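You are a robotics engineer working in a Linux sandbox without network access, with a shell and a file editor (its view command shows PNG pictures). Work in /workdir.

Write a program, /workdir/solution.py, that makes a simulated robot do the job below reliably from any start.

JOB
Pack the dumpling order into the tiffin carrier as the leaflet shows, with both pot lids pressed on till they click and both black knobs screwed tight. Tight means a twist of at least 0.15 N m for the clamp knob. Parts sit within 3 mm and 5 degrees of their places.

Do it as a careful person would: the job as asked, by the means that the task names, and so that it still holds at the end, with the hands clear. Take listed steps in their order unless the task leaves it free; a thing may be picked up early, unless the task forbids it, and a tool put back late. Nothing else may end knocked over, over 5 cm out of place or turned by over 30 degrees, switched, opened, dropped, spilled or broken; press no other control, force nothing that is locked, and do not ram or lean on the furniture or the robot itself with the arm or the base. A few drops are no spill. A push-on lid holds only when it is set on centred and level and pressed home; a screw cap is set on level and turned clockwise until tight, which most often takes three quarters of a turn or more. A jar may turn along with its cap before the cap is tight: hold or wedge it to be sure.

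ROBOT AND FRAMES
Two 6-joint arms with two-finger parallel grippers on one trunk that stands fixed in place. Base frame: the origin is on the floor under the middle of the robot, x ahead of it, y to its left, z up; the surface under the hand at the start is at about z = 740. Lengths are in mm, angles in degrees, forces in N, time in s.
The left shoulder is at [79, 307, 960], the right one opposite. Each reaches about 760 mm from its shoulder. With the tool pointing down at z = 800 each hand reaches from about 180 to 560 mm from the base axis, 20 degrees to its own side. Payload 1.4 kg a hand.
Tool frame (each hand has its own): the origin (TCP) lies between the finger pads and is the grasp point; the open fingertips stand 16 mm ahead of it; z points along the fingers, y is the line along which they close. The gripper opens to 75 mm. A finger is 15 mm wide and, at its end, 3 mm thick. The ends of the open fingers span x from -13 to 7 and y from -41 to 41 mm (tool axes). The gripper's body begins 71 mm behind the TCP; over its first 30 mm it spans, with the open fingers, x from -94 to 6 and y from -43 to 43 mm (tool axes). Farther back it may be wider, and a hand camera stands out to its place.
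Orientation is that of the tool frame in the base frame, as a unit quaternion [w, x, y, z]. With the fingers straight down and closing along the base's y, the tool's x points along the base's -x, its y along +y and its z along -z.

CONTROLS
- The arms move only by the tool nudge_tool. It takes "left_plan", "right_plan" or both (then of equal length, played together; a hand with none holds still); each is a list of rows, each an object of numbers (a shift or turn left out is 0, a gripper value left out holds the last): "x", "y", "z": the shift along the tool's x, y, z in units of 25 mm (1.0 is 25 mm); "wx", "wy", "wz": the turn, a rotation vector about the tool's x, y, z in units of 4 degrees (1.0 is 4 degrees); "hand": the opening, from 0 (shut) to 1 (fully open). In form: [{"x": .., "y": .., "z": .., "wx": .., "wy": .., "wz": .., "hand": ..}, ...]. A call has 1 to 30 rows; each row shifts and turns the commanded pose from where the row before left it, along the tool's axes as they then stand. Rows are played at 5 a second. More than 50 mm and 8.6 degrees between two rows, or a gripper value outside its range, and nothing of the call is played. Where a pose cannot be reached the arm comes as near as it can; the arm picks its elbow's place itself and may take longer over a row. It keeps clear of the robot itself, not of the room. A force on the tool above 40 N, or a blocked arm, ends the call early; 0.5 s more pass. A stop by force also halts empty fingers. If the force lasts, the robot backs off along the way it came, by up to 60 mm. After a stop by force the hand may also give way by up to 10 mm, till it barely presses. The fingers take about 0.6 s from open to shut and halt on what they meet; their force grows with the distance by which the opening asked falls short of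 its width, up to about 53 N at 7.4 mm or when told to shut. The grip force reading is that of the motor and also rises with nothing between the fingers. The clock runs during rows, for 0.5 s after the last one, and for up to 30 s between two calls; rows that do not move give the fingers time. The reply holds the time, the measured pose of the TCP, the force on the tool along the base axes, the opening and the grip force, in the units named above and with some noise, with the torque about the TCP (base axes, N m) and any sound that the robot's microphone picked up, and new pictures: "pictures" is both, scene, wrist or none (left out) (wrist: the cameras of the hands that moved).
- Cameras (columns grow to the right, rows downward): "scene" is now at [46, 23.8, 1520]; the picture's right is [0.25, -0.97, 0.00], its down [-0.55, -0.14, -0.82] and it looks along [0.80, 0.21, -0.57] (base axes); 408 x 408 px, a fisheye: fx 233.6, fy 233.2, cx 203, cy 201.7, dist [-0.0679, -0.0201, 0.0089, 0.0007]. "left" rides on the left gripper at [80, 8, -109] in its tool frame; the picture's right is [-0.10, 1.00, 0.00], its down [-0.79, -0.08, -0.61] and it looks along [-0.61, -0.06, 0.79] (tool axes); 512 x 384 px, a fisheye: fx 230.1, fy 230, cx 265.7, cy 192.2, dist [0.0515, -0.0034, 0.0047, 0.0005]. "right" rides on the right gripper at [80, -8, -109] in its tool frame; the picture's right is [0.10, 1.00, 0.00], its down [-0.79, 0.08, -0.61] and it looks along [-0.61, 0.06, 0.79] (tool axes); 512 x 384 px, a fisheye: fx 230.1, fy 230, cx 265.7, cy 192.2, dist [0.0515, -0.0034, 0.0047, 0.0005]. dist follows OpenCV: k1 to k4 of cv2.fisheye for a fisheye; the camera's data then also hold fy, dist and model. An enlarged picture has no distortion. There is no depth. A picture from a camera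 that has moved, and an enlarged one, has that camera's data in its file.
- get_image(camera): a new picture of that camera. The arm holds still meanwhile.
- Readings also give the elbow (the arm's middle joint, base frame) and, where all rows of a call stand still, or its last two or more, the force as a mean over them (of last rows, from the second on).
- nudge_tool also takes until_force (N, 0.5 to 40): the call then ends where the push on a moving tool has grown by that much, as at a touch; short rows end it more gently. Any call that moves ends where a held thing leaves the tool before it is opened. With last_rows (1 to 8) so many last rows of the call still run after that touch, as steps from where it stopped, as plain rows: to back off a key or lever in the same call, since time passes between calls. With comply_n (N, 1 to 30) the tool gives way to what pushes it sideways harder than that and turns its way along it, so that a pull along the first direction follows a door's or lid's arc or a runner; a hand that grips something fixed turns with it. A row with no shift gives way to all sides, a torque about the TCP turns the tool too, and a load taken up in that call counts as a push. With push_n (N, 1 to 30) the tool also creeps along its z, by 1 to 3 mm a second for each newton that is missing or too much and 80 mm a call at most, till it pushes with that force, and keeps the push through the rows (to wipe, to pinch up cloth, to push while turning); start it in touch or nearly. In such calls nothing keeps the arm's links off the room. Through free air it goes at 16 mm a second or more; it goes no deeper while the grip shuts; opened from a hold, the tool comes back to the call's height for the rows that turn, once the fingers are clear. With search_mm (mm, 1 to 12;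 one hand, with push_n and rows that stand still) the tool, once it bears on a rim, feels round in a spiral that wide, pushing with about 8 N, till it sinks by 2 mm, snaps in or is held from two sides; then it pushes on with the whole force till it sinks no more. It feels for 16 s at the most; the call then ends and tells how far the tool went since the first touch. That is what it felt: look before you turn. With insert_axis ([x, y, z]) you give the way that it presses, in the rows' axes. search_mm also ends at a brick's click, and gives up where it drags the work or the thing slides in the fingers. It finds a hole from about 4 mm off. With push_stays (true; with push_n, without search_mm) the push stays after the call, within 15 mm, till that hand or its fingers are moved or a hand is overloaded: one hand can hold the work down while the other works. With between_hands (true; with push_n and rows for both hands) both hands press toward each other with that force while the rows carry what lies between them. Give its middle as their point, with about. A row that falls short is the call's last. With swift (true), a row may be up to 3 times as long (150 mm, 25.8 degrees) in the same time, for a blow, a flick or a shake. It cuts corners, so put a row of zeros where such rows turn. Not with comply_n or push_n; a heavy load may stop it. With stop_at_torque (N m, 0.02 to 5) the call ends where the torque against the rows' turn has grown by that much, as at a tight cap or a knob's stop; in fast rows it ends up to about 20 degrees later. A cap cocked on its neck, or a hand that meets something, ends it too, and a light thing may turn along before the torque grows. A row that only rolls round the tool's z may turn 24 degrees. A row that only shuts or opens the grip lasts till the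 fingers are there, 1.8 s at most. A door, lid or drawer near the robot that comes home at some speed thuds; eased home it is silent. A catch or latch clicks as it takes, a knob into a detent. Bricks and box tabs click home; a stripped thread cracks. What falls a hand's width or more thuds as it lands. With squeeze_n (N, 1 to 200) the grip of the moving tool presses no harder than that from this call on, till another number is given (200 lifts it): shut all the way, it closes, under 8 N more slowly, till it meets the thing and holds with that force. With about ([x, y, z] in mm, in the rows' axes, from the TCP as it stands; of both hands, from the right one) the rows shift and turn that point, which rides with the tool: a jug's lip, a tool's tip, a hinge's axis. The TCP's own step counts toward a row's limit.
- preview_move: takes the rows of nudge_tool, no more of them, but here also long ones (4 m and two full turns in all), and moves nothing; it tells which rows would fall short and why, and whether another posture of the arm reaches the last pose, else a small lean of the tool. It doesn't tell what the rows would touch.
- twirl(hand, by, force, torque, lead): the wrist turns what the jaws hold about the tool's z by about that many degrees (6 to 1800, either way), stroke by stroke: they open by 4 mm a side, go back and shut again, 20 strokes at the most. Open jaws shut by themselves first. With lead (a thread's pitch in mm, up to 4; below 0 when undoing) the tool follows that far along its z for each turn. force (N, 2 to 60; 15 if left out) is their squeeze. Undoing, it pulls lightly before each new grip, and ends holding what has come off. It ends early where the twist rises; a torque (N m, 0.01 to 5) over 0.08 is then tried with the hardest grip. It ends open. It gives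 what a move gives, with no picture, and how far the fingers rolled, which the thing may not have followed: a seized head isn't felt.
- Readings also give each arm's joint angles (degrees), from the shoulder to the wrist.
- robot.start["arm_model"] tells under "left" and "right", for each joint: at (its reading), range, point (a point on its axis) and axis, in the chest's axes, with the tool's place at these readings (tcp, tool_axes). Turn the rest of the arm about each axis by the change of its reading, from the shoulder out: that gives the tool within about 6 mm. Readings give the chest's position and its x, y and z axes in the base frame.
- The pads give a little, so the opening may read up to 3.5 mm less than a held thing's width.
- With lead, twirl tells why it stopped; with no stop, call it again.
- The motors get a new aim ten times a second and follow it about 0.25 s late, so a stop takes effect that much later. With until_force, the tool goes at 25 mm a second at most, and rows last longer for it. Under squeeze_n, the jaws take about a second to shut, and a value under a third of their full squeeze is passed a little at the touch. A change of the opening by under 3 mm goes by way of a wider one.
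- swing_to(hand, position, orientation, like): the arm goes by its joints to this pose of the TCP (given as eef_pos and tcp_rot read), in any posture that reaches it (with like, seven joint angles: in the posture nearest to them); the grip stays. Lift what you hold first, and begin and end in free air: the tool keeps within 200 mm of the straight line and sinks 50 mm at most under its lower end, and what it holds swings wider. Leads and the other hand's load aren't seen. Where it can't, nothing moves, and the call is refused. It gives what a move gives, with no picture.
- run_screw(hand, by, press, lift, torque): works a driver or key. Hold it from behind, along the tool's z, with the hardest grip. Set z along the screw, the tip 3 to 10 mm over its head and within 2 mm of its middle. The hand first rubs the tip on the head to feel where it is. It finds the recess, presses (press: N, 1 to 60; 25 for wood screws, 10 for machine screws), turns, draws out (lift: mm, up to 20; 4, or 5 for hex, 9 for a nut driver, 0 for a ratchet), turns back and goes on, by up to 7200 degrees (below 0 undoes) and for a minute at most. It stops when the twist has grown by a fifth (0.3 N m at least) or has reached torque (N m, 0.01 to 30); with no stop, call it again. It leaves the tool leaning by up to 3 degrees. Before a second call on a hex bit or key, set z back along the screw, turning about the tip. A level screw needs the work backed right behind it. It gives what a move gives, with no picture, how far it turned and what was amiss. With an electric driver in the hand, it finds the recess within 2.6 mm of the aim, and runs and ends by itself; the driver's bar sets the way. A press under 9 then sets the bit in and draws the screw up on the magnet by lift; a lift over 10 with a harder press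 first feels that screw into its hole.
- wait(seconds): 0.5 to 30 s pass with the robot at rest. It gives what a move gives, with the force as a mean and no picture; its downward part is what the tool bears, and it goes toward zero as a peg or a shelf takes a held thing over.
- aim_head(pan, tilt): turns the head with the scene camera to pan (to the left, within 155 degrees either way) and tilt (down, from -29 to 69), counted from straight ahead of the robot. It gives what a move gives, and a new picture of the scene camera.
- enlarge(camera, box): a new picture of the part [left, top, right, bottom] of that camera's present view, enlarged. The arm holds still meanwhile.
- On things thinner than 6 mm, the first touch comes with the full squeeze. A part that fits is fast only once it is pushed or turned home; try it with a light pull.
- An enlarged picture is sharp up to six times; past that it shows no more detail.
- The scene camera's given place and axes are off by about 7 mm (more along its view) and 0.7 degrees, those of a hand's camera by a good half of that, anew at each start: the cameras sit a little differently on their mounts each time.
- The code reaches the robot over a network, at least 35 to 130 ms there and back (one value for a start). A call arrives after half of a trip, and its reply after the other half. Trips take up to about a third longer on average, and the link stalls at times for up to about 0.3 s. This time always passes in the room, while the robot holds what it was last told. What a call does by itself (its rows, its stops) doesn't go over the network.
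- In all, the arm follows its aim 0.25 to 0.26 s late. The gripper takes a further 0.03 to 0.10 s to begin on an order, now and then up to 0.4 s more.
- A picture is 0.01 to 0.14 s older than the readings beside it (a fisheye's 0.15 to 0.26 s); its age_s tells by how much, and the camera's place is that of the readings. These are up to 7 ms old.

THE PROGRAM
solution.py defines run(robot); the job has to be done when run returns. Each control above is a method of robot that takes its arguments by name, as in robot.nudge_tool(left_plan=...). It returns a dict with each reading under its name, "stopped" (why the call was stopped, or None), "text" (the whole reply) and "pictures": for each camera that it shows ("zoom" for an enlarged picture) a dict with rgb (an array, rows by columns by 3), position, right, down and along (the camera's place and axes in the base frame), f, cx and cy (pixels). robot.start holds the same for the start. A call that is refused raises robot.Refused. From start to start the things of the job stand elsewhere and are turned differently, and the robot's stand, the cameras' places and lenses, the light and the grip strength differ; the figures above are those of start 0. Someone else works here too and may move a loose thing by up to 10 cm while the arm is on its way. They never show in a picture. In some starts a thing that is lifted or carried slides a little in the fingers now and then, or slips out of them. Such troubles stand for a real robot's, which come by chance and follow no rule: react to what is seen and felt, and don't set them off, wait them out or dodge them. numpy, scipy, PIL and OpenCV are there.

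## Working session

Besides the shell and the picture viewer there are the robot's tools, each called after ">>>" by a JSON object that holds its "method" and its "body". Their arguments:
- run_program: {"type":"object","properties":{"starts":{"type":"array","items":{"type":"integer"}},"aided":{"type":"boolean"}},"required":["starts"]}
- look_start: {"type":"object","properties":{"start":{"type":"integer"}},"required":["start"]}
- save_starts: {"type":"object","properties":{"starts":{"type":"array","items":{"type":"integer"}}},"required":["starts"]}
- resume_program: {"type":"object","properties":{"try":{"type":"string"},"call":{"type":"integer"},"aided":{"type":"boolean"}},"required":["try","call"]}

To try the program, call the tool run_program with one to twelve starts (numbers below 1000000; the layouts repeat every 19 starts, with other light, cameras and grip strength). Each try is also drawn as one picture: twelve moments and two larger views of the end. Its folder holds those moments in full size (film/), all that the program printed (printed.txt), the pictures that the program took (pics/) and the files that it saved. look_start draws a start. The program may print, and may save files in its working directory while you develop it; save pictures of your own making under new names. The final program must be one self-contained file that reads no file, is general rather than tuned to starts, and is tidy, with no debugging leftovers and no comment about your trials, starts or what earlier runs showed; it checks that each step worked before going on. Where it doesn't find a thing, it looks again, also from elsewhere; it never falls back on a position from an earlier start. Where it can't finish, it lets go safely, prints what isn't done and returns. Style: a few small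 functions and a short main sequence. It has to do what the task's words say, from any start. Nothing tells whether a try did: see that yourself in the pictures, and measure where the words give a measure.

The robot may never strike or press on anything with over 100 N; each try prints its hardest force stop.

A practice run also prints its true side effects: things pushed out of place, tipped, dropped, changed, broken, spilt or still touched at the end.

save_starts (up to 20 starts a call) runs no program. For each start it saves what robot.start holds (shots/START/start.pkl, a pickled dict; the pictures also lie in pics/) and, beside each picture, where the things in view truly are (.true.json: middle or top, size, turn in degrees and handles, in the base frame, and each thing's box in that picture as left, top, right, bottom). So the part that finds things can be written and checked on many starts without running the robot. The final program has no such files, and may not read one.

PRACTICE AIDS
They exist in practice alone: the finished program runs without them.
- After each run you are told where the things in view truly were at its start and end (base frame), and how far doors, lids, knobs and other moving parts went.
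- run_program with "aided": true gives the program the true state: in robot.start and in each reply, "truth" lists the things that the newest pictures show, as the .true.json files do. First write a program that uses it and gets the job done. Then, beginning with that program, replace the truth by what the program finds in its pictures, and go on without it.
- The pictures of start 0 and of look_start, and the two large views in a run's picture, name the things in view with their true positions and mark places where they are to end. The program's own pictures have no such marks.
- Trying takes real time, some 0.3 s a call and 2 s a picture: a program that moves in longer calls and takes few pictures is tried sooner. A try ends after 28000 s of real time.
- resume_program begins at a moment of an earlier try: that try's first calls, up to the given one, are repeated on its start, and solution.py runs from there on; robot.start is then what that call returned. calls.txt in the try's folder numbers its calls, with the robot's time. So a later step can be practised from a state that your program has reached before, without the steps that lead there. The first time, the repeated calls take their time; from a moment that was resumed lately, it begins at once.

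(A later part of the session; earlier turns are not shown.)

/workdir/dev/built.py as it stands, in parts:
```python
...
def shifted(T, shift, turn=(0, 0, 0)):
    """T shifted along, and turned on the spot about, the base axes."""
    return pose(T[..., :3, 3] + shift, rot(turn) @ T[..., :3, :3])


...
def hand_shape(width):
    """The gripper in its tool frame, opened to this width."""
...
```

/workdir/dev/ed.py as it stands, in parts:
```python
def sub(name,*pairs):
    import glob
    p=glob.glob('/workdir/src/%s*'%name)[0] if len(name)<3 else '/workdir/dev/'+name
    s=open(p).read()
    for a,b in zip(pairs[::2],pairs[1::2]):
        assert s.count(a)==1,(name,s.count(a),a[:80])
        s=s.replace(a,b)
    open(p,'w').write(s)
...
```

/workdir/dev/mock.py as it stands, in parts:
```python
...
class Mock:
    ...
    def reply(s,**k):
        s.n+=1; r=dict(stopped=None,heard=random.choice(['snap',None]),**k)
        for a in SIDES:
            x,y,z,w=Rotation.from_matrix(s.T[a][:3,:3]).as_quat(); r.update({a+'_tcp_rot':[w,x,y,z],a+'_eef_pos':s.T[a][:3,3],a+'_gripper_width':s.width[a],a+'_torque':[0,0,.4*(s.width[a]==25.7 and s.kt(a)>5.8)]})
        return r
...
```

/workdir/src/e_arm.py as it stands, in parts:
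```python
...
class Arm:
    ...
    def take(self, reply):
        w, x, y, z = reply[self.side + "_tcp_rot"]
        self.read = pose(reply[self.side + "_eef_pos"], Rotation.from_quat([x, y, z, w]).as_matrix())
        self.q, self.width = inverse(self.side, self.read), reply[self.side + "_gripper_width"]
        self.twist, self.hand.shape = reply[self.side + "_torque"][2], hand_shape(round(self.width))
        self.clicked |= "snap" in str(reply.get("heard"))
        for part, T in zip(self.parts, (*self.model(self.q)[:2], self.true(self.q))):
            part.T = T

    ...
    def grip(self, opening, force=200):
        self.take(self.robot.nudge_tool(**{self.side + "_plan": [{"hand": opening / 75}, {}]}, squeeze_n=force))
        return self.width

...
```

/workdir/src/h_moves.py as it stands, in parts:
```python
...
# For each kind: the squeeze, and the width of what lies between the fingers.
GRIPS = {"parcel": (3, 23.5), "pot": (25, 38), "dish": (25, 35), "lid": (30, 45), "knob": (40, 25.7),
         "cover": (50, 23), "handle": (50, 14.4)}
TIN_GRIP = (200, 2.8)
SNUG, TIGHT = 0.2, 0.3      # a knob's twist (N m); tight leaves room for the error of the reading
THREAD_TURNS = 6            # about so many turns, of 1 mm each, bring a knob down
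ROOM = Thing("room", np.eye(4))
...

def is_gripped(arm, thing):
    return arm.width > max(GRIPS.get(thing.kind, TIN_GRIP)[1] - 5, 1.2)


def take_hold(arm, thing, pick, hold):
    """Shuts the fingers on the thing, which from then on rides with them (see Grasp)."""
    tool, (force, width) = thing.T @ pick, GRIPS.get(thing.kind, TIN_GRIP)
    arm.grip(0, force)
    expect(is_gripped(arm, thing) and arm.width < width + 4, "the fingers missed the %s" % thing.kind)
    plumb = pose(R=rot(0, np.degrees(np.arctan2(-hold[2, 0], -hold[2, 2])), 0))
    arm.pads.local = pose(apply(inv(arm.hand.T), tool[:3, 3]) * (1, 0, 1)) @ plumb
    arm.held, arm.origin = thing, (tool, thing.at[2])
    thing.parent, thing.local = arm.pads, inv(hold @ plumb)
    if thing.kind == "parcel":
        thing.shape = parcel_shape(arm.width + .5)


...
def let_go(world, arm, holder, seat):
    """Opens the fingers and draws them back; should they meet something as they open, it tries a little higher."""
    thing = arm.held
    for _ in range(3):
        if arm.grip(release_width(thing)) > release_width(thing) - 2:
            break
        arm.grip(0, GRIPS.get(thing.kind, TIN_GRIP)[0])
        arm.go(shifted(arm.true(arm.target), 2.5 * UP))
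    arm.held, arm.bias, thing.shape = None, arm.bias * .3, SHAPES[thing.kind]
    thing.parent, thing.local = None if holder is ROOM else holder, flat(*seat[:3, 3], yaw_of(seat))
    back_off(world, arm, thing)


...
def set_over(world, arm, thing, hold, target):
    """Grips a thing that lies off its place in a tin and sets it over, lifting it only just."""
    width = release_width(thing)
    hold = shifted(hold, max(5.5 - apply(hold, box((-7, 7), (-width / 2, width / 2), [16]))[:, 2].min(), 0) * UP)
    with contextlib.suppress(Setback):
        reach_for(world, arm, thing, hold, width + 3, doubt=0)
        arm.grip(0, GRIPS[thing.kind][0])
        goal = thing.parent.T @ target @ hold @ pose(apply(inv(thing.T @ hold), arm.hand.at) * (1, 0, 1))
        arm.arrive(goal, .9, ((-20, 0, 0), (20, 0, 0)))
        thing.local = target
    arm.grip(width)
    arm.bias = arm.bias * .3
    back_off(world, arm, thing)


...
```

```bash
cd /workdir; cat dev/ed.py; cat dev/build.py; cat dev/mock.py; cat dev/exp_full.py; cat dev/xp.py; cat dev/stub.py
```

```text
def sub(name,*pairs):
    import glob
    p=glob.glob('/workdir/src/%s*'%name)[0] if len(name)<3 else '/workdir/dev/'+name
    s=open(p).read()
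    for a,b in zip(pairs[::2],pairs[1::2]):
        assert s.count(a)==1,(name,s.count(a),a[:80])
        s=s.replace(a,b)
    open(p,'w').write(s)
def fn(name,start,new,end=None):
    """replaces the def that begins with start (up to the next def/class/constant at the same indent)"""
    import glob,re
    p=glob.glob('/workdir/src/%s*'%name)[0]; s=open(p).read()
    assert s.count(start)==1,(name,s.count(start),start)
    a=s.index(start); ind=len(start)-len(start.lstrip())
    m=re.compile(r'\n\n+ {0,%d}\S'%ind).search(s,a); b=m.start() if m else len(s.rstrip())
    s=s[:a]+new.strip('\n')+s[b:] if new.strip() else s[:a].rstrip('\n')+s[b:]
    open(p,'w').write(s)
import glob
s='\n\n'.join(open(f).read().strip('\n')+'\n' for f in sorted(glob.glob('/workdir/src/*.py')))
open('/workdir/dev/built.py','w').write(s); print(len(s.split('\n')),'lines; longest',max(map(len,s.split('\n'))))
"""whole sequence on an ideal robot, with the looks stubbed; random setbacks with a seed"""
from load import *
import load as L,random,traceback
W=pickle.load(open('/workdir/dev/worlds.pkl','rb'))
SLACK*=0
class Mock:
    class Refused(Exception): pass
    def __init__(s,k):
        s.start=pickle.load(open(f'/workdir/shots/{k}/start.pkl','rb')); s.n=0; s.rows=0; s.width={a:75 for a in SIDES}; s.tw=0
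        def rd(a): w,x,y,z=s.start[a+'_tcp_rot']; return pose(s.start[a+'_eef_pos'],Rotation.from_quat([x,y,z,w]).as_matrix())
        s.T={a:rd(a) for a in SIDES}
    def aim_head(s,**k): return s.start
    def reply(s,**k):
        s.n+=1; r=dict(stopped=None,heard=random.choice(['snap',None]),**k)
        for a in SIDES:
            x,y,z,w=Rotation.from_matrix(s.T[a][:3,:3]).as_quat(); r.update({a+'_tcp_rot':[w,x,y,z],a+'_eef_pos':s.T[a][:3,3],a+'_gripper_width':s.width[a],a+'_torque':[0,0,.4*(s.width[a]==25.7 and s.kt(a)>5.8)]})
        return r
    def kt(s,a): return max([v for k,v in s.w.turns.items() if (k.at[1]>0)==(a=='left')]+[0])
    def nudge_tool(s,**k):
        json.dumps(k)
        for a in SIDES:
            for ro in k.get(a+'_plan',[]):
                d=np.array([25*ro.get(c,0) for c in 'xyz']); t=np.array([4.*ro.get('w'+c,0) for c in 'xyz']); s.rows+=1
                assert norm(d)<=50 and norm(t)<=8.6 and 0<=ro.get('hand',0)<=1 and len(k[a+'_plan'])<=30
                s.T[a]=s.T[a]@pose(d,rot(t))
                if 'hand' in ro:
                    s.width[a]=ro['hand']*75
                    if ro['hand']==0 and 'squeeze_n' in k:
                        p=s.w.arms[a=='right'].hand.at[None]; t=min(s.w.things,key=lambda t:t.distance(p)[0]-10*(t.kind=='knob'))
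                        s.width[a]=5.8 if t.kind=='frame' else GRIPS.get(t.kind,TIN_GRIP)[1]
        r=s.reply()
        if 'stop_at_torque' in k and s.kt('left' if 'left_plan' in k else 'right')>5.3: r['stopped']='torque'
        return r
    def swing_to(s,**k): json.dumps(k); return s.reply()
def sim(arg):
    k,p=arg; random.seed(k); R=Mock(k); w=R.w=World(R); w.things=[Thing(kd,T) for kd,T in W[k][0]]; w.bounds=tuple(W[k][1:3]); w.ground=ndimage.maximum_filter(W[k][3],25); w.leeway=CELL*ndimage.distance_transform_edt(W[k][3]==TABLE)-6
    out=[]; L.print=lambda *a:out.append(' '.join(map(str,a))[9:]); gone=[]
    def look(w,a,free={},close=(),reach=6.):
        R.n+=1+len(close)+bool(close); v=(.1,100) if random.random()<p else (.8,100); return collections.defaultdict(lambda:v)
    f0=World.__dict__.get('f0',World.forget); World.f0=f0
    def forget(w,t): gone.append(t); f0(w,t)
    def survey(w): R.n+=10; w.things+=[Thing(t.kind,flat(*t.at[:2],TABLE,yaw_of(t.T))) for t in gone]; gone[:]=[]
    World.look,World.survey,World.forget=look,survey,forget; t0=time.time()
    try:
        play({arm: sweep(arm.q, PARKED, 5) for arm in w.arms}); work(w); clear_hands(w)
    except Exception: out.append(traceback.format_exc()[-700:])
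    print('s%d'%k,'calls',R.n,'rows',R.rows,'open',len(open_steps(w)),'%.0fs'%(time.time()-t0),out,flush=True)
if __name__=='__main__':
    multiprocessing.Pool(2).map(sim,[(int(s),float(sys.argv[1])) for s in sys.argv[2:] or range(19)],1)
hook()
import traceback
def attempt(action,w,*a):
    try: action(w,*a); return True
    except Exception as e:
        print('Setback [%d]'%w.robot.n,repr(e)[:110],[f.name for f in traceback.extract_tb(e.__traceback__) if f.name not in('h','expect','attempt','advance')][-3:])
        w.setbacks=getattr(w,'setbacks',0)+1
        if w.setbacks>12: raise RuntimeError('too many setbacks')
        return False
def finish(w):
    try: work(w)
    except Exception: print('!',traceback.format_exc()[-500:])
    w.setbacks=0; attempt(clear_hands,w); print('! open',[LEAFLET.index(s) for s in open_steps(w)]); final(w)
def experiment(robot):
    w=World(Recorder(robot)); attempt(get_ready,w); checkpoint(w,'ready'); finish(w)
def tool(x,y,z,heading=0,tilt=0,roll=0):
    return pose((x,y,z),rot(0,0,heading)@rot(0,-tilt,0)@rot(0,0,roll)@DOWN)
fmt=lambda v:'['+' '.join('%.1f'%x for x in v)+']'
def dump(w,a,name):
    vs=[({**{k:x for k,x in v.picture.items() if k!='rgb'},'png':cv2.imencode('.png',v.picture['rgb'])[1]},v.camera.T,v.camera is w.head) for v in w.views if hasattr(v,'picture')]
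    pickle.dump(dict(views=vs,things=[(t.kind,t.T,t is a.held,t.parent.kind if t.parent else None) for t in w.things],arms=[([p.T for p in b.parts],b.width,b is a) for b in w.arms]),open('%04d_%s.look'%(w.robot.n,name),'wb'))
def undump(f):
    d=pickle.load(open(f,'rb')); parts=[]; things=[]
    for Ts,width,me in d['arms']:
        ps=[Thing('part',T) for T in Ts]
        for p,sh in zip(ps,(FOREARM_SHAPE,WRIST_SHAPE,hand_shape(round(width)))): p.shape,p.margin=sh,1.5
        parts+=ps
        if me: hand,wd=ps[2],width
    for k,T,held,par in d['things']:
        t=Thing(k,T,hand if held else None); t.held,t.par=held,par; things.append(t)
        if held and k=='parcel': t.shape=parcel_shape(wd+.5)
    views=[View({**p,'rgb':cv2.imdecode(p['png'],1)},Thing('camera',T,None if sc else hand)) for p,T,sc in d['views']]
    return views,things,things+parts,hand
def hook():
    v0=View.__init__
    def vi(s,p,c): v0(s,p,c); s.picture=p
    View.__init__=vi
    import inspect,traceback
    g=globals(); look0,arrive0,survey0=World.look,Arm.arrive,World.survey
    fit0=g['fit']; last=[]
    def fit1(views,*a,**k):
        if inspect.currentframe().f_back.f_code.co_name in('look','<listcomp>'): last[:]=views
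        return fit0(views,*a,**k)
    g['fit']=fit1
    def look(w,a,free={},close=(),reach=6.):
        h=a.hand.T; old={t:t.local for t in list(free)+([a.pads] if a.held else [])}; sh=look0(w,a,free,close,reach); w.views=list(last)
        name='_'.join(f.function for f in inspect.stack(0)[2:0:-1])
        print('[%d] %s %.2f'%(w.robot.n,name,agreement(sh)),a.side[0],fmt(gap(h,a.hand.T)),*[f'| {t.kind} {sh[a.held if t is a.pads else t][0]:.2f} {fmt(gap(np.eye(4) if t is a.pads else T,t.local))}' for t,T in old.items()],
              *['LOW %s %.2f/%d'%(t.kind,*v) for t,v in sh.items() if v[0]<.25 and v[1]>25],flush=True); shot(w,name); dump(w,a,name); return sh
    def arrive(a,G,tol,spots=((0,0,0),),tries=4):
        n=a.robot.n; arrive0(a,G,tol,spots,tries); print('    arrive %d miss %.1f'%(a.robot.n-n,a.miss(G,spots)),fmt(gap(G,a.hand.T)) if a.miss(G,spots)>tol else '')
    def survey(w):
        old={t:t.at for t in w.things}; survey0(w)
        print('[%d] survey'%w.robot.n,len(w.things),w.missing(),*(['new %s %s'%(t.kind,fmt([*t.at,yaw_of(t.T)])) for t in w.things if t not in old] if old else []),*['gone %s %s'%(t.kind,fmt(p)) for t,p in old.items() if t not in w.things],flush=True)
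    fu0=World.follow_up
    def fu(w,t,v): p=t.at; fu0(w,t,v); print('   follow_up',t.kind,fmt(p),'->',fmt(t.at))
    World.look,Arm.arrive,World.survey,World.follow_up=look,arrive,survey,fu
    log=open('log.txt','w'); import builtins
    def pr(*a,**k):
        builtins.print(*a,file=log,flush=True)
        if str(a[0]).startswith(('Setback','Not ','t=','!')): builtins.print(*a)
    g['print']=pr
    def wrapf(name,before=None,after=None):
        f=g[name]
        @functools.wraps(f)
        def h(*a,**k):
            if before: before(*a,**k)
            r=f(*a,**k)
            if after: after(*a,**k)
            return r
        g[name]=h
    def bp(w,step): print('== step',LEAFLET.index(step),step.kind,step.x,'[%d] t=%.0f'%(w.robot.n,w.robot.t),flush=True); checkpoint(w,'s%d_%d'%(LEAFLET.index(step),w.robot.n))
    wrapf('pack',bp); wrapf('tighten',bp)
    wrapf('fetch_frame',lambda w:checkpoint(w,'fetch_%d'%w.robot.n))
    wrapf('draw_frame',lambda w,f,p:(print('== draw',fmt([*f.at,yaw_of(f.T)]),'->',fmt(p[-1][:2,3])),checkpoint(w,'draw_%d'%w.robot.n)),lambda w,f,p:print('   frame',fmt([*f.at,yaw_of(f.T)])))
    wrapf('set_over',lambda w,a,t,h,p:print('-- over',t.kind,fmt(gap(p,t.local)),fmt(h[:3,3])))
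    ld0=g['look_down']
    def ld1(w,a,t,p): r=ld0(w,a,t,p); print('   off %.1f'%r,fmt(gap(p,t.local)[[0,1,5]]),fmt([*t.at,yaw_of(t.T)])); return r
    g['look_down']=ld1
    fih0=World.find_in_hand
    def fih(w,a,v):
        s=a.pads.local; fih0(w,a,v)
        if a.pads.local is not s: print('   IN HAND',a.held.kind,fmt(gap(s,a.pads.local)))
    World.find_in_hand=fih
    ih=g['is_home']
    def ih2(w,a,t): r=ih(w,a,t); print('-- home',t.kind,r); return r
    g['is_home']=ih2
    wrapf('take_stock',lambda w:checkpoint(w,'stock_%d'%w.robot.n))
    wrapf('pick_up',lambda w,a,t,gr:print('-- pick',t.kind,fmt([*t.at,yaw_of(t.T)]),a.side,'cost %.1f tilt %.0f'%(gr.cost,180-tilt_of(t.T@gr.pick)),fmt(gr.hold[:3,3]),flush=True),lambda w,a,t,gr:print('   width',a.width))
    def al(w,a,*_): g['_last']=a.held
    def lies(w,a,*_):
        t=_last; print('-- lies',t.kind,fmt([*t.local[:3,3],yaw_of(t.local)]),'world',fmt([*t.at,yaw_of(t.T)]),flush=True)
    for n in ('set_down','set_in','cap','thread'): wrapf(n,al,lies)
    def lg(w,a,holder,seat): state(a,'let go',holder)
    wrapf('let_go',lg)
    wrapf('rake',lambda w,t,a,tool,s:(print('-- rake',t.kind,fmt([*t.at,yaw_of(t.T)]),a.side,'tilt %.0f'%(180-tilt_of(tool)),fmt(s)),checkpoint(w,'rake_%d'%w.robot.n)))
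    wrapf('bring_near',lambda w,t,go:print('-- near',t.kind))
    tk0=g['turn_knob']
    def tk(w,a,k,poses):
        n=w.robot.n; s=a.hand.at-poses[0][:3,3]; r=tk0(w,a,k,poses); print('   stroke',a.side[0],len(poses),fmt(s),'turns %.2f'%w.turns[k],r,'calls',w.robot.n-n,'M',a.twists[n-w.robot.n:-2][-6:],'t=%.0f'%w.robot.t); return r
    g['turn_knob']=tk
    t0=Arm.take
    def take(a,r): t0(a,r); a.reply=r; a.twists=getattr(a,'twists',[])[-60:]+[a.twist]
    Arm.take=take
    LEAFLET[:]=[s._replace(place=g[s.place.__name__]) if s.place else s for s in LEAFLET]
def final(w):
    print('t=%.0f calls %d'%(w.robot.t,w.robot.n)); checkpoint(w,'end')
    for t in w.things:
        if t.parent or t.kind=='frame': print('  ',t.kind,fmt([*t.at,yaw_of(t.T)]),fmt([*t.local[:3,3],yaw_of(t.local)]))
ALL=np.array([5,5,5,5,5,5.])
def truth(r,*names):
    for t in r.get('truth') or []:
        if any(n in t['name'] for n in names): print('      T',t['name'],t['centre'],'size',t['size'],'yaw',t['yaw'],'tilt',t.get('tilt'),t.get('foot_top_z'))
def tsnap(w,a,*names): truth(w.robot.get_image(camera=a.side),*names)
def state(a,tag,holder=None):
    r=a.reply; t=a.held
    print('   ',tag,'[%d]'%a.robot.n,'hand',fmt(a.hand.at),'F',r[a.side+'_wrist_force'],'M',r[a.side+'_torque'],'w',a.width,*([fmt((inv(holder.T)@t.T)[:3,3]),'tilt %.1f'%tilt_of(t.T)] if t and holder else []))
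import os; os.environ['OMP_NUM_THREADS']='1'; os.environ['OPENBLAS_NUM_THREADS']='1'
import sys; sys.path.insert(0,'/workdir/dev')
import load,traceback
exec(compile(open('/workdir/dev/exp.py').read(),'/workdir/dev/exp.py','exec'),load.__dict__)
def run(robot):
    try: load.experiment(robot)
    except Exception:
        t=traceback.format_exc(); load.print(t) if hasattr(load,'print') else 0; print('CRASH',t[-300:])
```

```bash
cd /workdir; cat src/f_world.py; cat src/a_geometry.py
```

```text
# ---------------------------------------------------------------- what is where

PARKED = np.array([0, -25, 85, 45, 0, 0.0])     # joint angles: raised, and out of the scene camera's sight
SCENE_PLAY = np.array([1.5, 1.5, 1.5, .15, .15, .15])
STACK = ("frame", "blue tin", "yellow tin", "red tin", "cover")


def slide(thing, across=.25, down=1.5):
    """The freedom (see fit) of a held thing. How far away a small one is can't be seen, so one way must be known."""
    most = max(across, down)
    if thing.kind == "handle":      # its round bar can roll between the fingers
        return np.array([most, .5, most, 2, .7 * most, .5])
    return np.array([most, .5, most, .3, most, .5] if thing.shape.big else [across, .35, down, .3, .7 * most, .5])


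class World:
    """The things of the job as last seen, and the ways to look at them."""

    def __init__(self, robot):
        self.robot, self.things, self.bounds, self.busy = robot, [], None, None
        self.first = None                       # the first top view, kept till every part in it is known
        self.packed = {}                        # the thing that each finished step has put in place
        self.turns = collections.Counter()      # how far each knob has been screwed
        self.snug = set()                       # the knobs that have begun to resist
        self.arms = [Arm(robot, side) for side in SIDES]
        picture = robot.aim_head(pan=0, tilt=55)["pictures"]["scene"]
        self.head = Thing("camera", camera_pose(picture))
        self.whole = View(picture, self.head)

    def of_kind(self, kind):
        return [thing for thing in self.things if thing.kind == kind]

    def loose(self, kind):
        return [thing for thing in self.of_kind(kind) if thing not in self.packed.values()]

    def hiders(self):
        return self.things + [part for arm in self.arms for part in arm.parts]

    def missing(self):
        return {kind: KIT[kind][0] - len(self.of_kind(kind)) for kind in KIT if len(self.of_kind(kind)) < KIT[kind][0]}

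    def stack(self):
        """The frame and the tins and cover on it, from the bottom up."""
        return sorted((thing for thing in self.things if thing.kind in STACK
                       and (thing.kind == "frame" or thing.parent in self.things)), key=lambda thing: thing.at[2])

    def forget(self, thing):
        self.things = [other for other in self.things if not other.rides_on(thing)]

    def survey(self):
        """Checks the known things and seeks the others with the scene camera; the arms must be parked."""
        places = [(x, y, TABLE + 10) for x in (430, 690) for y in (20, -210, -440, 250, 480)]
        views = [enlarged(self.robot, "scene", self.whole, np.array(p), 320) for p in places]
        top, known = TopView(views, self.bounds), {thing: level(2, 1) for thing in self.things if not thing.parent}
        self.review(top, fit(views, self.things, self.hiders(), {self.head: SCENE_PLAY, **known}, 5))
        self.seek(top)
        if not self.bounds:
            for _ in range(2):
                fit(views, self.things, self.things,
                    {self.head: np.array([1, 1, 9, .7, .7, .1]), **{thing: level(20, 3) for thing in self.things}}, 3)
                top = TopView(views)
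                self.seek(top)
            self.bounds, self.first = top.bounds, top
            self.chart()

    def chart(self):
        """Maps the wall and whatever on the table is not a known part."""
        if self.first:
            heights = self.first.strangers(self.things)
            self.ground = ndimage.maximum_filter(heights, 25)
            self.leeway = CELL * ndimage.distance_transform_edt(heights == TABLE) - 6
        if not self.missing():
            self.first = None

    def review(self, top, shares):
        """Forgets the loose things that are no longer where they were, and follows the carrier if it was moved."""
        stack = self.stack()
        for thing, (share, seen) in shares.items():
            if thing not in [*self.packed.values(), *stack[:len(stack) > 1]] and share < .4 and seen > 8:
                self.forget(thing)
        if len(stack) > 1 and shares[stack[-1]][0] < .35:
            others = [thing for thing in self.things if not thing.rides_on(stack[0])]
            for found in top.find(stack[-1].kind, 1, others, stack[-1].at[2]):
                turn = yaw_of(stack[0].T) + wrap(yaw_of(found.T) - yaw_of(stack[0].T), 180)
                stack[0].T = flat(*found.at[:2], TABLE, turn)

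    def seek(self, top):
        """Seeks what is missing on the bare table, then in tins and on the carrier."""
        for kind, count in self.missing().items():
            self.things += top.find(kind, count, self.things)
        for foot in [TABLE] + [thing.at[2] for thing in self.stack()[1:]][-1:] if self.bounds else ():
            for kind, count in self.missing().items():
                z = foot + (LID_SEAT if kind == "lid" and foot > TABLE + 2 * TIN_HEIGHT else TIN_FLOOR)
                self.things += top.find(kind, count, self.things, z, among=True)
        self.chart()

    def look(self, arm, free={}, close=(), reach=6.0):
        """Corrects the poses of the hand, of what it holds and of the free things. Returns how well each is seen.

        close: points and sizes for enlarged views, with which the scene camera looks too.
        """
        views = [arm.snap()] + [arm.snap(*spot) for spot in close]
        free = {arm.hand: arm.uncertainty(), **({arm.pads: slide(arm.held)} if arm.held else {}), **free}
        if arm.held and arm.held.shape.big:
            self.find_in_hand(arm, views[0])
        if close:
            views += [enlarged(self.robot, "scene", self.whole, np.mean([p for p, _ in close], 0), 280)]
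            free[self.head] = SCENE_PLAY
        shown = [thing for thing in self.things if views[0].shows(apply(thing.T, thing.shape.corners[::5])).any()]
        loose = {thing: level(1, .5 * bool(thing.shape.period)) for thing in shown if not thing.parent}
        fit(views, shown, self.hiders(), free, reach)
        shares = fit(views, shown, self.hiders(), {**loose, **free}, 2)
        arm.learn(arm.q, arm.hand.T)
        for thing in loose:
            if shares[thing][0] < .2 and shares[thing][1] > 25 and norm(thing.at - arm.camera.at) < 320:
                self.follow_up(thing, views[0])
        return collections.defaultdict(lambda: (0, 0), shares)

    def find_in_hand(self, arm, view):
        """Seeks a held thing that isn't seen well at its place farther across and along the fingers."""
        start, best, mark = arm.pads.local, arm.pads.local, None
        for x, z in ((0, 0), (7, 0), (-7, 0), (14, 0), (-14, 0), (0, 7)):
            arm.pads.local = start @ pose((x, 0, z))
            share, seen = fit([view], [arm.held], self.hiders(), {arm.pads: slide(arm.held, 2, 2)}, 4)[arm.held]
            if mark is None:
                mark = share + .1
                if share > .65 or seen < 8:
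                    break
            elif share > mark and seen > 8:
                best, mark = arm.pads.local, share
        arm.pads.local = best

    def follow_up(self, thing, view):
        """Seeks a thing that isn't seen at its place round about it, in this view and with the scene camera."""
        others = [other for other in self.hiders() if other is not thing]
        for view in (view, enlarged(self.robot, "scene", self.whole, thing.at, 380)):
            for found in TopView([view], self.bounds).find(thing.kind, 1, others):
                if norm(found.at - thing.at) < 130:
                    thing.T = found.T
                    return

    def find_fingertips(self, arm):
        """Corrects where the camera sits on the hand."""
        tips = Thing("fingertips", arm.hand.T)
        tips.shape = fingertips_shape(arm.width)
        views = [arm.snap(), arm.snap(arm.hand.at, 120)]
        return [fit(views, [tips], [], {arm.camera: np.array([4, 4, 4, 0, 0, 0])}, reach) for reach in (9, 3)][-1][tips]

    def find_bearings(self, arm):
        """Turns the hand's pose till the coloured things fall where its camera sees them."""
        view, start = arm.snap(), arm.hand.T
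        hsv = cv2.cvtColor(view.rgb, cv2.COLOR_RGB2HSV)
        turns = np.array(list(itertools.product(range(-8, 9, 2), range(-12, 13, 2), range(-6, 7, 2))))
        backs = np.array([start @ inv(shifted(start, 0, turn)) for turn in turns])
        scores = -.002 * (turns ** 2).sum(1)
        for thing in self.things:
            _, look, length, width, heights = KIT[thing.kind]
            if look in ("red", "blue", "yellow", "leaf", "green"):
                seen = cv2.GaussianBlur(np.float32(has_hue(hsv, look)), (0, 0), 2)
                for rim, weight in ((-8, 1), (24, -.5)):
                    points = apply(thing.T, outline(length + rim, width + rim, 8, np.mean(heights), steps=3))
                    points = points @ backs[:, :3, :3].transpose(0, 2, 1) + backs[:, None, :3, 3]
                    u, v = np.moveaxis(np.clip(view.pixels(points), 0, view.size - 1).astype(int), -1, 0)
                    scores += weight * (seen[v, u] * view.shows(points)).mean(1)
        arm.hand.T = shifted(start, 0, turns[scores.argmax()])
        for reach in (16, 6):
            shares = fit([view], self.things, self.hiders(), {arm.hand: np.array([8, 8, 8, 3, 3, 3])}, reach)
        arm.learn(arm.q, arm.hand.T)
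        return agreement(shares)


"""Packs the dumpling order into the tiffin carrier, in the leaflet's order."""
import collections
import contextlib
import copy
import functools
import itertools

import cv2
import numpy as np
from numpy.linalg import inv, norm
from scipy import ndimage
from scipy.linalg import block_diag
from scipy.spatial import ConvexHull
from scipy.spatial.transform import Rotation

# ---------------------------------------------------------------- geometry (mm, degrees)

TABLE = 740.0
UP = np.array([0.0, 0.0, 1.0])
DOWN = np.diag([-1.0, 1.0, -1.0])       # tool axes with the fingers straight down


def rot(*vector):
    """The turn by a rotation vector: three numbers, or an array of any number of vectors."""
    v = np.array(vector if len(vector) == 3 else vector[0], float)
    return Rotation.from_rotvec(v.reshape(-1, 3), degrees=True).as_matrix().reshape(v.shape + (3,))


def rotvec(R):
    return Rotation.from_matrix(R[:3, :3]).as_rotvec(degrees=True)


def pose(p=(0, 0, 0), R=np.eye(3)):
    T = np.zeros(np.broadcast_shapes(np.shape(p)[:-1], R.shape[:-2]) + (4, 4))
    T[..., :3, :3], T[..., :3, 3], T[..., 3, 3] = R, p, 1
    return T


def flat(x, y, z, yaw=0.0):
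    return pose((x, y, z), rot(0, 0, yaw))


def apply(T, points):
    return np.asarray(points) @ T[..., :3, :3].swapaxes(-1, -2) + (T[..., None, :3, 3] if T.ndim > 2 else T[:3, 3])


def shifted(T, shift, turn=(0, 0, 0)):
    """T shifted along, and turned on the spot about, the base axes."""
    return pose(T[..., :3, 3] + shift, rot(turn) @ T[..., :3, :3])


def backed(T, distance):
    """A tool pose drawn back along the fingers."""
    return T @ pose(-np.multiply.outer(distance, UP))


def gap(A, B):
    """The shift and turn (base axes) that take pose A to pose B."""
    return np.r_[B[:3, 3] - A[:3, 3], rotvec(B[:3, :3] @ A[:3, :3].T)]


def unit(v):
    return v / (norm(v, axis=-1, keepdims=True) + 1e-12)


def wrap(angle, period=360):
    return (angle + period / 2) % period - period / 2


def yaw_of(T):
    return np.degrees(np.arctan2(T[1, 0], T[0, 0]))


def tilt_of(T):
    return np.degrees(np.arccos(np.clip(T[..., 2, 2], -1, 1)))
```

```bash
cd /workdir; cp -r src src_bak8; cd dev; python3 - <<'E'
from ed import *
sub('e','''        self.twist, self.hand.shape = reply[self.side + "_torque"][2], hand_shape(round(self.width))
''','''        self.twist, self.squeeze = reply[self.side + "_torque"][2], reply[self.side + "_gripper_force"]
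        self.hand.shape = hand_shape(round(self.width))
''')
sub('h','"parcel": (3, 23.5)','"parcel": (2.5, 23.5)',
'''TIN_GRIP = (200, 2.8)
''','''TIN_GRIP = (200, 2.8)
SOFT_OPENING = 20.7         # fingers that stop here hold a parcel and can't crush it
''',
'''def is_gripped(arm, thing):
    return arm.width > max(GRIPS.get(thing.kind, TIN_GRIP)[1] - 5, 1.2)
''','''def is_gripped(arm, thing):
    return arm.width > max(GRIPS.get(thing.kind, TIN_GRIP)[1] - 5, 1.2) and arm.squeeze > .5


def shut_on(arm, thing):
    """Shuts the fingers: on a parcel only part way, unless they have met nothing by then."""
    force = GRIPS.get(thing.kind, TIN_GRIP)[0]
    if thing.kind == "parcel":
        arm.grip(SOFT_OPENING, force)
    if thing.kind != "parcel" or arm.squeeze < 1:
        arm.grip(0, force)
''',
'''    tool, (force, width) = thing.T @ pick, GRIPS.get(thing.kind, TIN_GRIP)
    arm.grip(0, force)
''','''    tool, width = thing.T @ pick, GRIPS.get(thing.kind, TIN_GRIP)[1]
    shut_on(arm, thing)
''',
'''        arm.grip(0, GRIPS.get(thing.kind, TIN_GRIP)[0])
        arm.go(shifted(arm.true''','''        shut_on(arm, thing)
        arm.go(shifted(arm.true''',
'''        arm.grip(0, GRIPS[thing.kind][0])
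''','''        shut_on(arm, thing)
''')
sub('i','''        arm.grip(0, GRIPS.get(thing.kind, TIN_GRIP)[0])
''','''        shut_on(arm, thing)
''')
sub('mock.py',"a+'_gripper_width':s.width[a],","a+'_gripper_width':s.width[a],a+'_gripper_force':4,",
"if ro['hand']==0 and 'squeeze_n' in k:","if (ro['hand']==0 or k.get('squeeze_n')==2.5) and 'squeeze_n' in k:")
E
grep -n "\.grip(" ../src/*.py; cat j3.py; cat exp.py; ls ../runs | tail -5
```

```text
../src/h_moves.py:68:        arm.grip(SOFT_OPENING, force)
../src/h_moves.py:70:        arm.grip(0, force)
../src/h_moves.py:153:        if arm.grip(release_width(thing)) > release_width(thing) - 2:
../src/h_moves.py:199:    arm.grip(width)
../src/h_moves.py:301:    arm.grip(0)
../src/h_moves.py:312:    arm.grip(KNOB_OPENING)
../src/h_moves.py:404:        arm.grip(0)
../src/h_moves.py:413:        arm.grip(30)
../src/i_main.py:94:        arm.grip(min(arm.width + 8, 75))
from load import *
for run in sorted(glob.glob('/workdir/runs/0[23]*')):
    name=run.split('/')[-1]
    try: C=calls(name)
    except Exception: continue
    out=[]; cur={}; tp=0
    for n,nm,kw,r,_ in C:
        if nm=='nudge_tool':
            for s in SIDES:
                if s+'_plan' not in kw: continue
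                if kw.get('squeeze_n') and kw['squeeze_n']<8 and kw[s+'_plan'][0].get('hand')==0: cur[s]=[n,r['time']-tp]
                elif any(x.get('hand') for x in kw[s+'_plan']) and s in cur:
                    c=cur.pop(s); out.append('%d(%.1fs) %.1f/%.1f>%.1f/%.1f'%(c[0],c[1],*c[2],min(x[0] for x in c[2:]),max(x[1] for x in c[2:])))
                if s in cur: cur[s].append((r[s+'_gripper_width'],r[s+'_gripper_force']))
        tp=r.get('time',tp)
    if out: print(name,' | '.join(out))
C=calls('033_start126')
for n,nm,kw,r,_ in C:
    if n in(266,267,268,380,381,382): print(n,kw if n in (267,381) else '',r['time'],r['left_eef_pos'],r['left_gripper_width'],r['left_gripper_force'],r['left_wrist_force'])
print([r['text'] for n,nm,kw,r,_ in C if n==381][0][:900])
hook()
import traceback
def attempt(action,w,*a):
    try: action(w,*a); return True
    except Exception as e:
        print('Setback [%d]'%w.robot.n,repr(e)[:110],[f.name for f in traceback.extract_tb(e.__traceback__) if f.name not in('h','expect','attempt','advance')][-3:])
        w.setbacks=getattr(w,'setbacks',0)+1
        if w.setbacks>12: raise RuntimeError('too many setbacks')
        return False
def finish(w):
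    try: work(w)
    except Exception: print('!',traceback.format_exc()[-500:])
    w.setbacks=0; attempt(clear_hands,w); print('! open',[LEAFLET.index(s) for s in open_steps(w)]); final(w)
def experiment(robot):
    w=World(Recorder(robot)); attempt(get_ready,w); f=open('trials.txt','w'); n=0; t00=time.time()
    for t in sorted(w.of_kind('parcel'),key=lambda t:np.hypot(t.at[0]-420,abs(t.at[1])-250)):
        if n>=240 or time.time()-t00>800: break
        try: arm,grasp=stand_over(w,t); reach_for(w,arm,t,grasp.pick,39)
        except Setback: continue
        def do(rows,**k):
            t0=w.robot.t; r=w.robot.nudge_tool(**{arm.side+'_plan':rows},**k); arm.take(r); return [round(w.robot.t-t0,1),arm.width,r[arm.side+'_gripper_force'],int(bool(r['stopped']))]
        z=[]
        while n<240 and time.time()-t00<800:
            o,sq=((0,2),(0,3),(21,2.5),(19,2.5))[n%4]; n+=1
            a=do([{'hand':o/75},{}],squeeze_n=sq); b=do([{}]*10); z.append(b[1]+b[2]/1.6)
            f.write(' '.join(map(str,[o,sq,*a,*b,len(z)]))+'\n'); f.flush()
            do([{'hand':(38+n%7*.3)/75}],squeeze_n=200)
            if len(z)>6 and np.median(z[-3:])<np.median(z[:3])-1.2 or z[-1]<23.5 and b[2]>1: break
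        arm.reset(); back_off(w,arm,t)
    print('! trials',n); clear_hands(w)
035_start126
036_start118
036_start121
036_start124
036_start126
```

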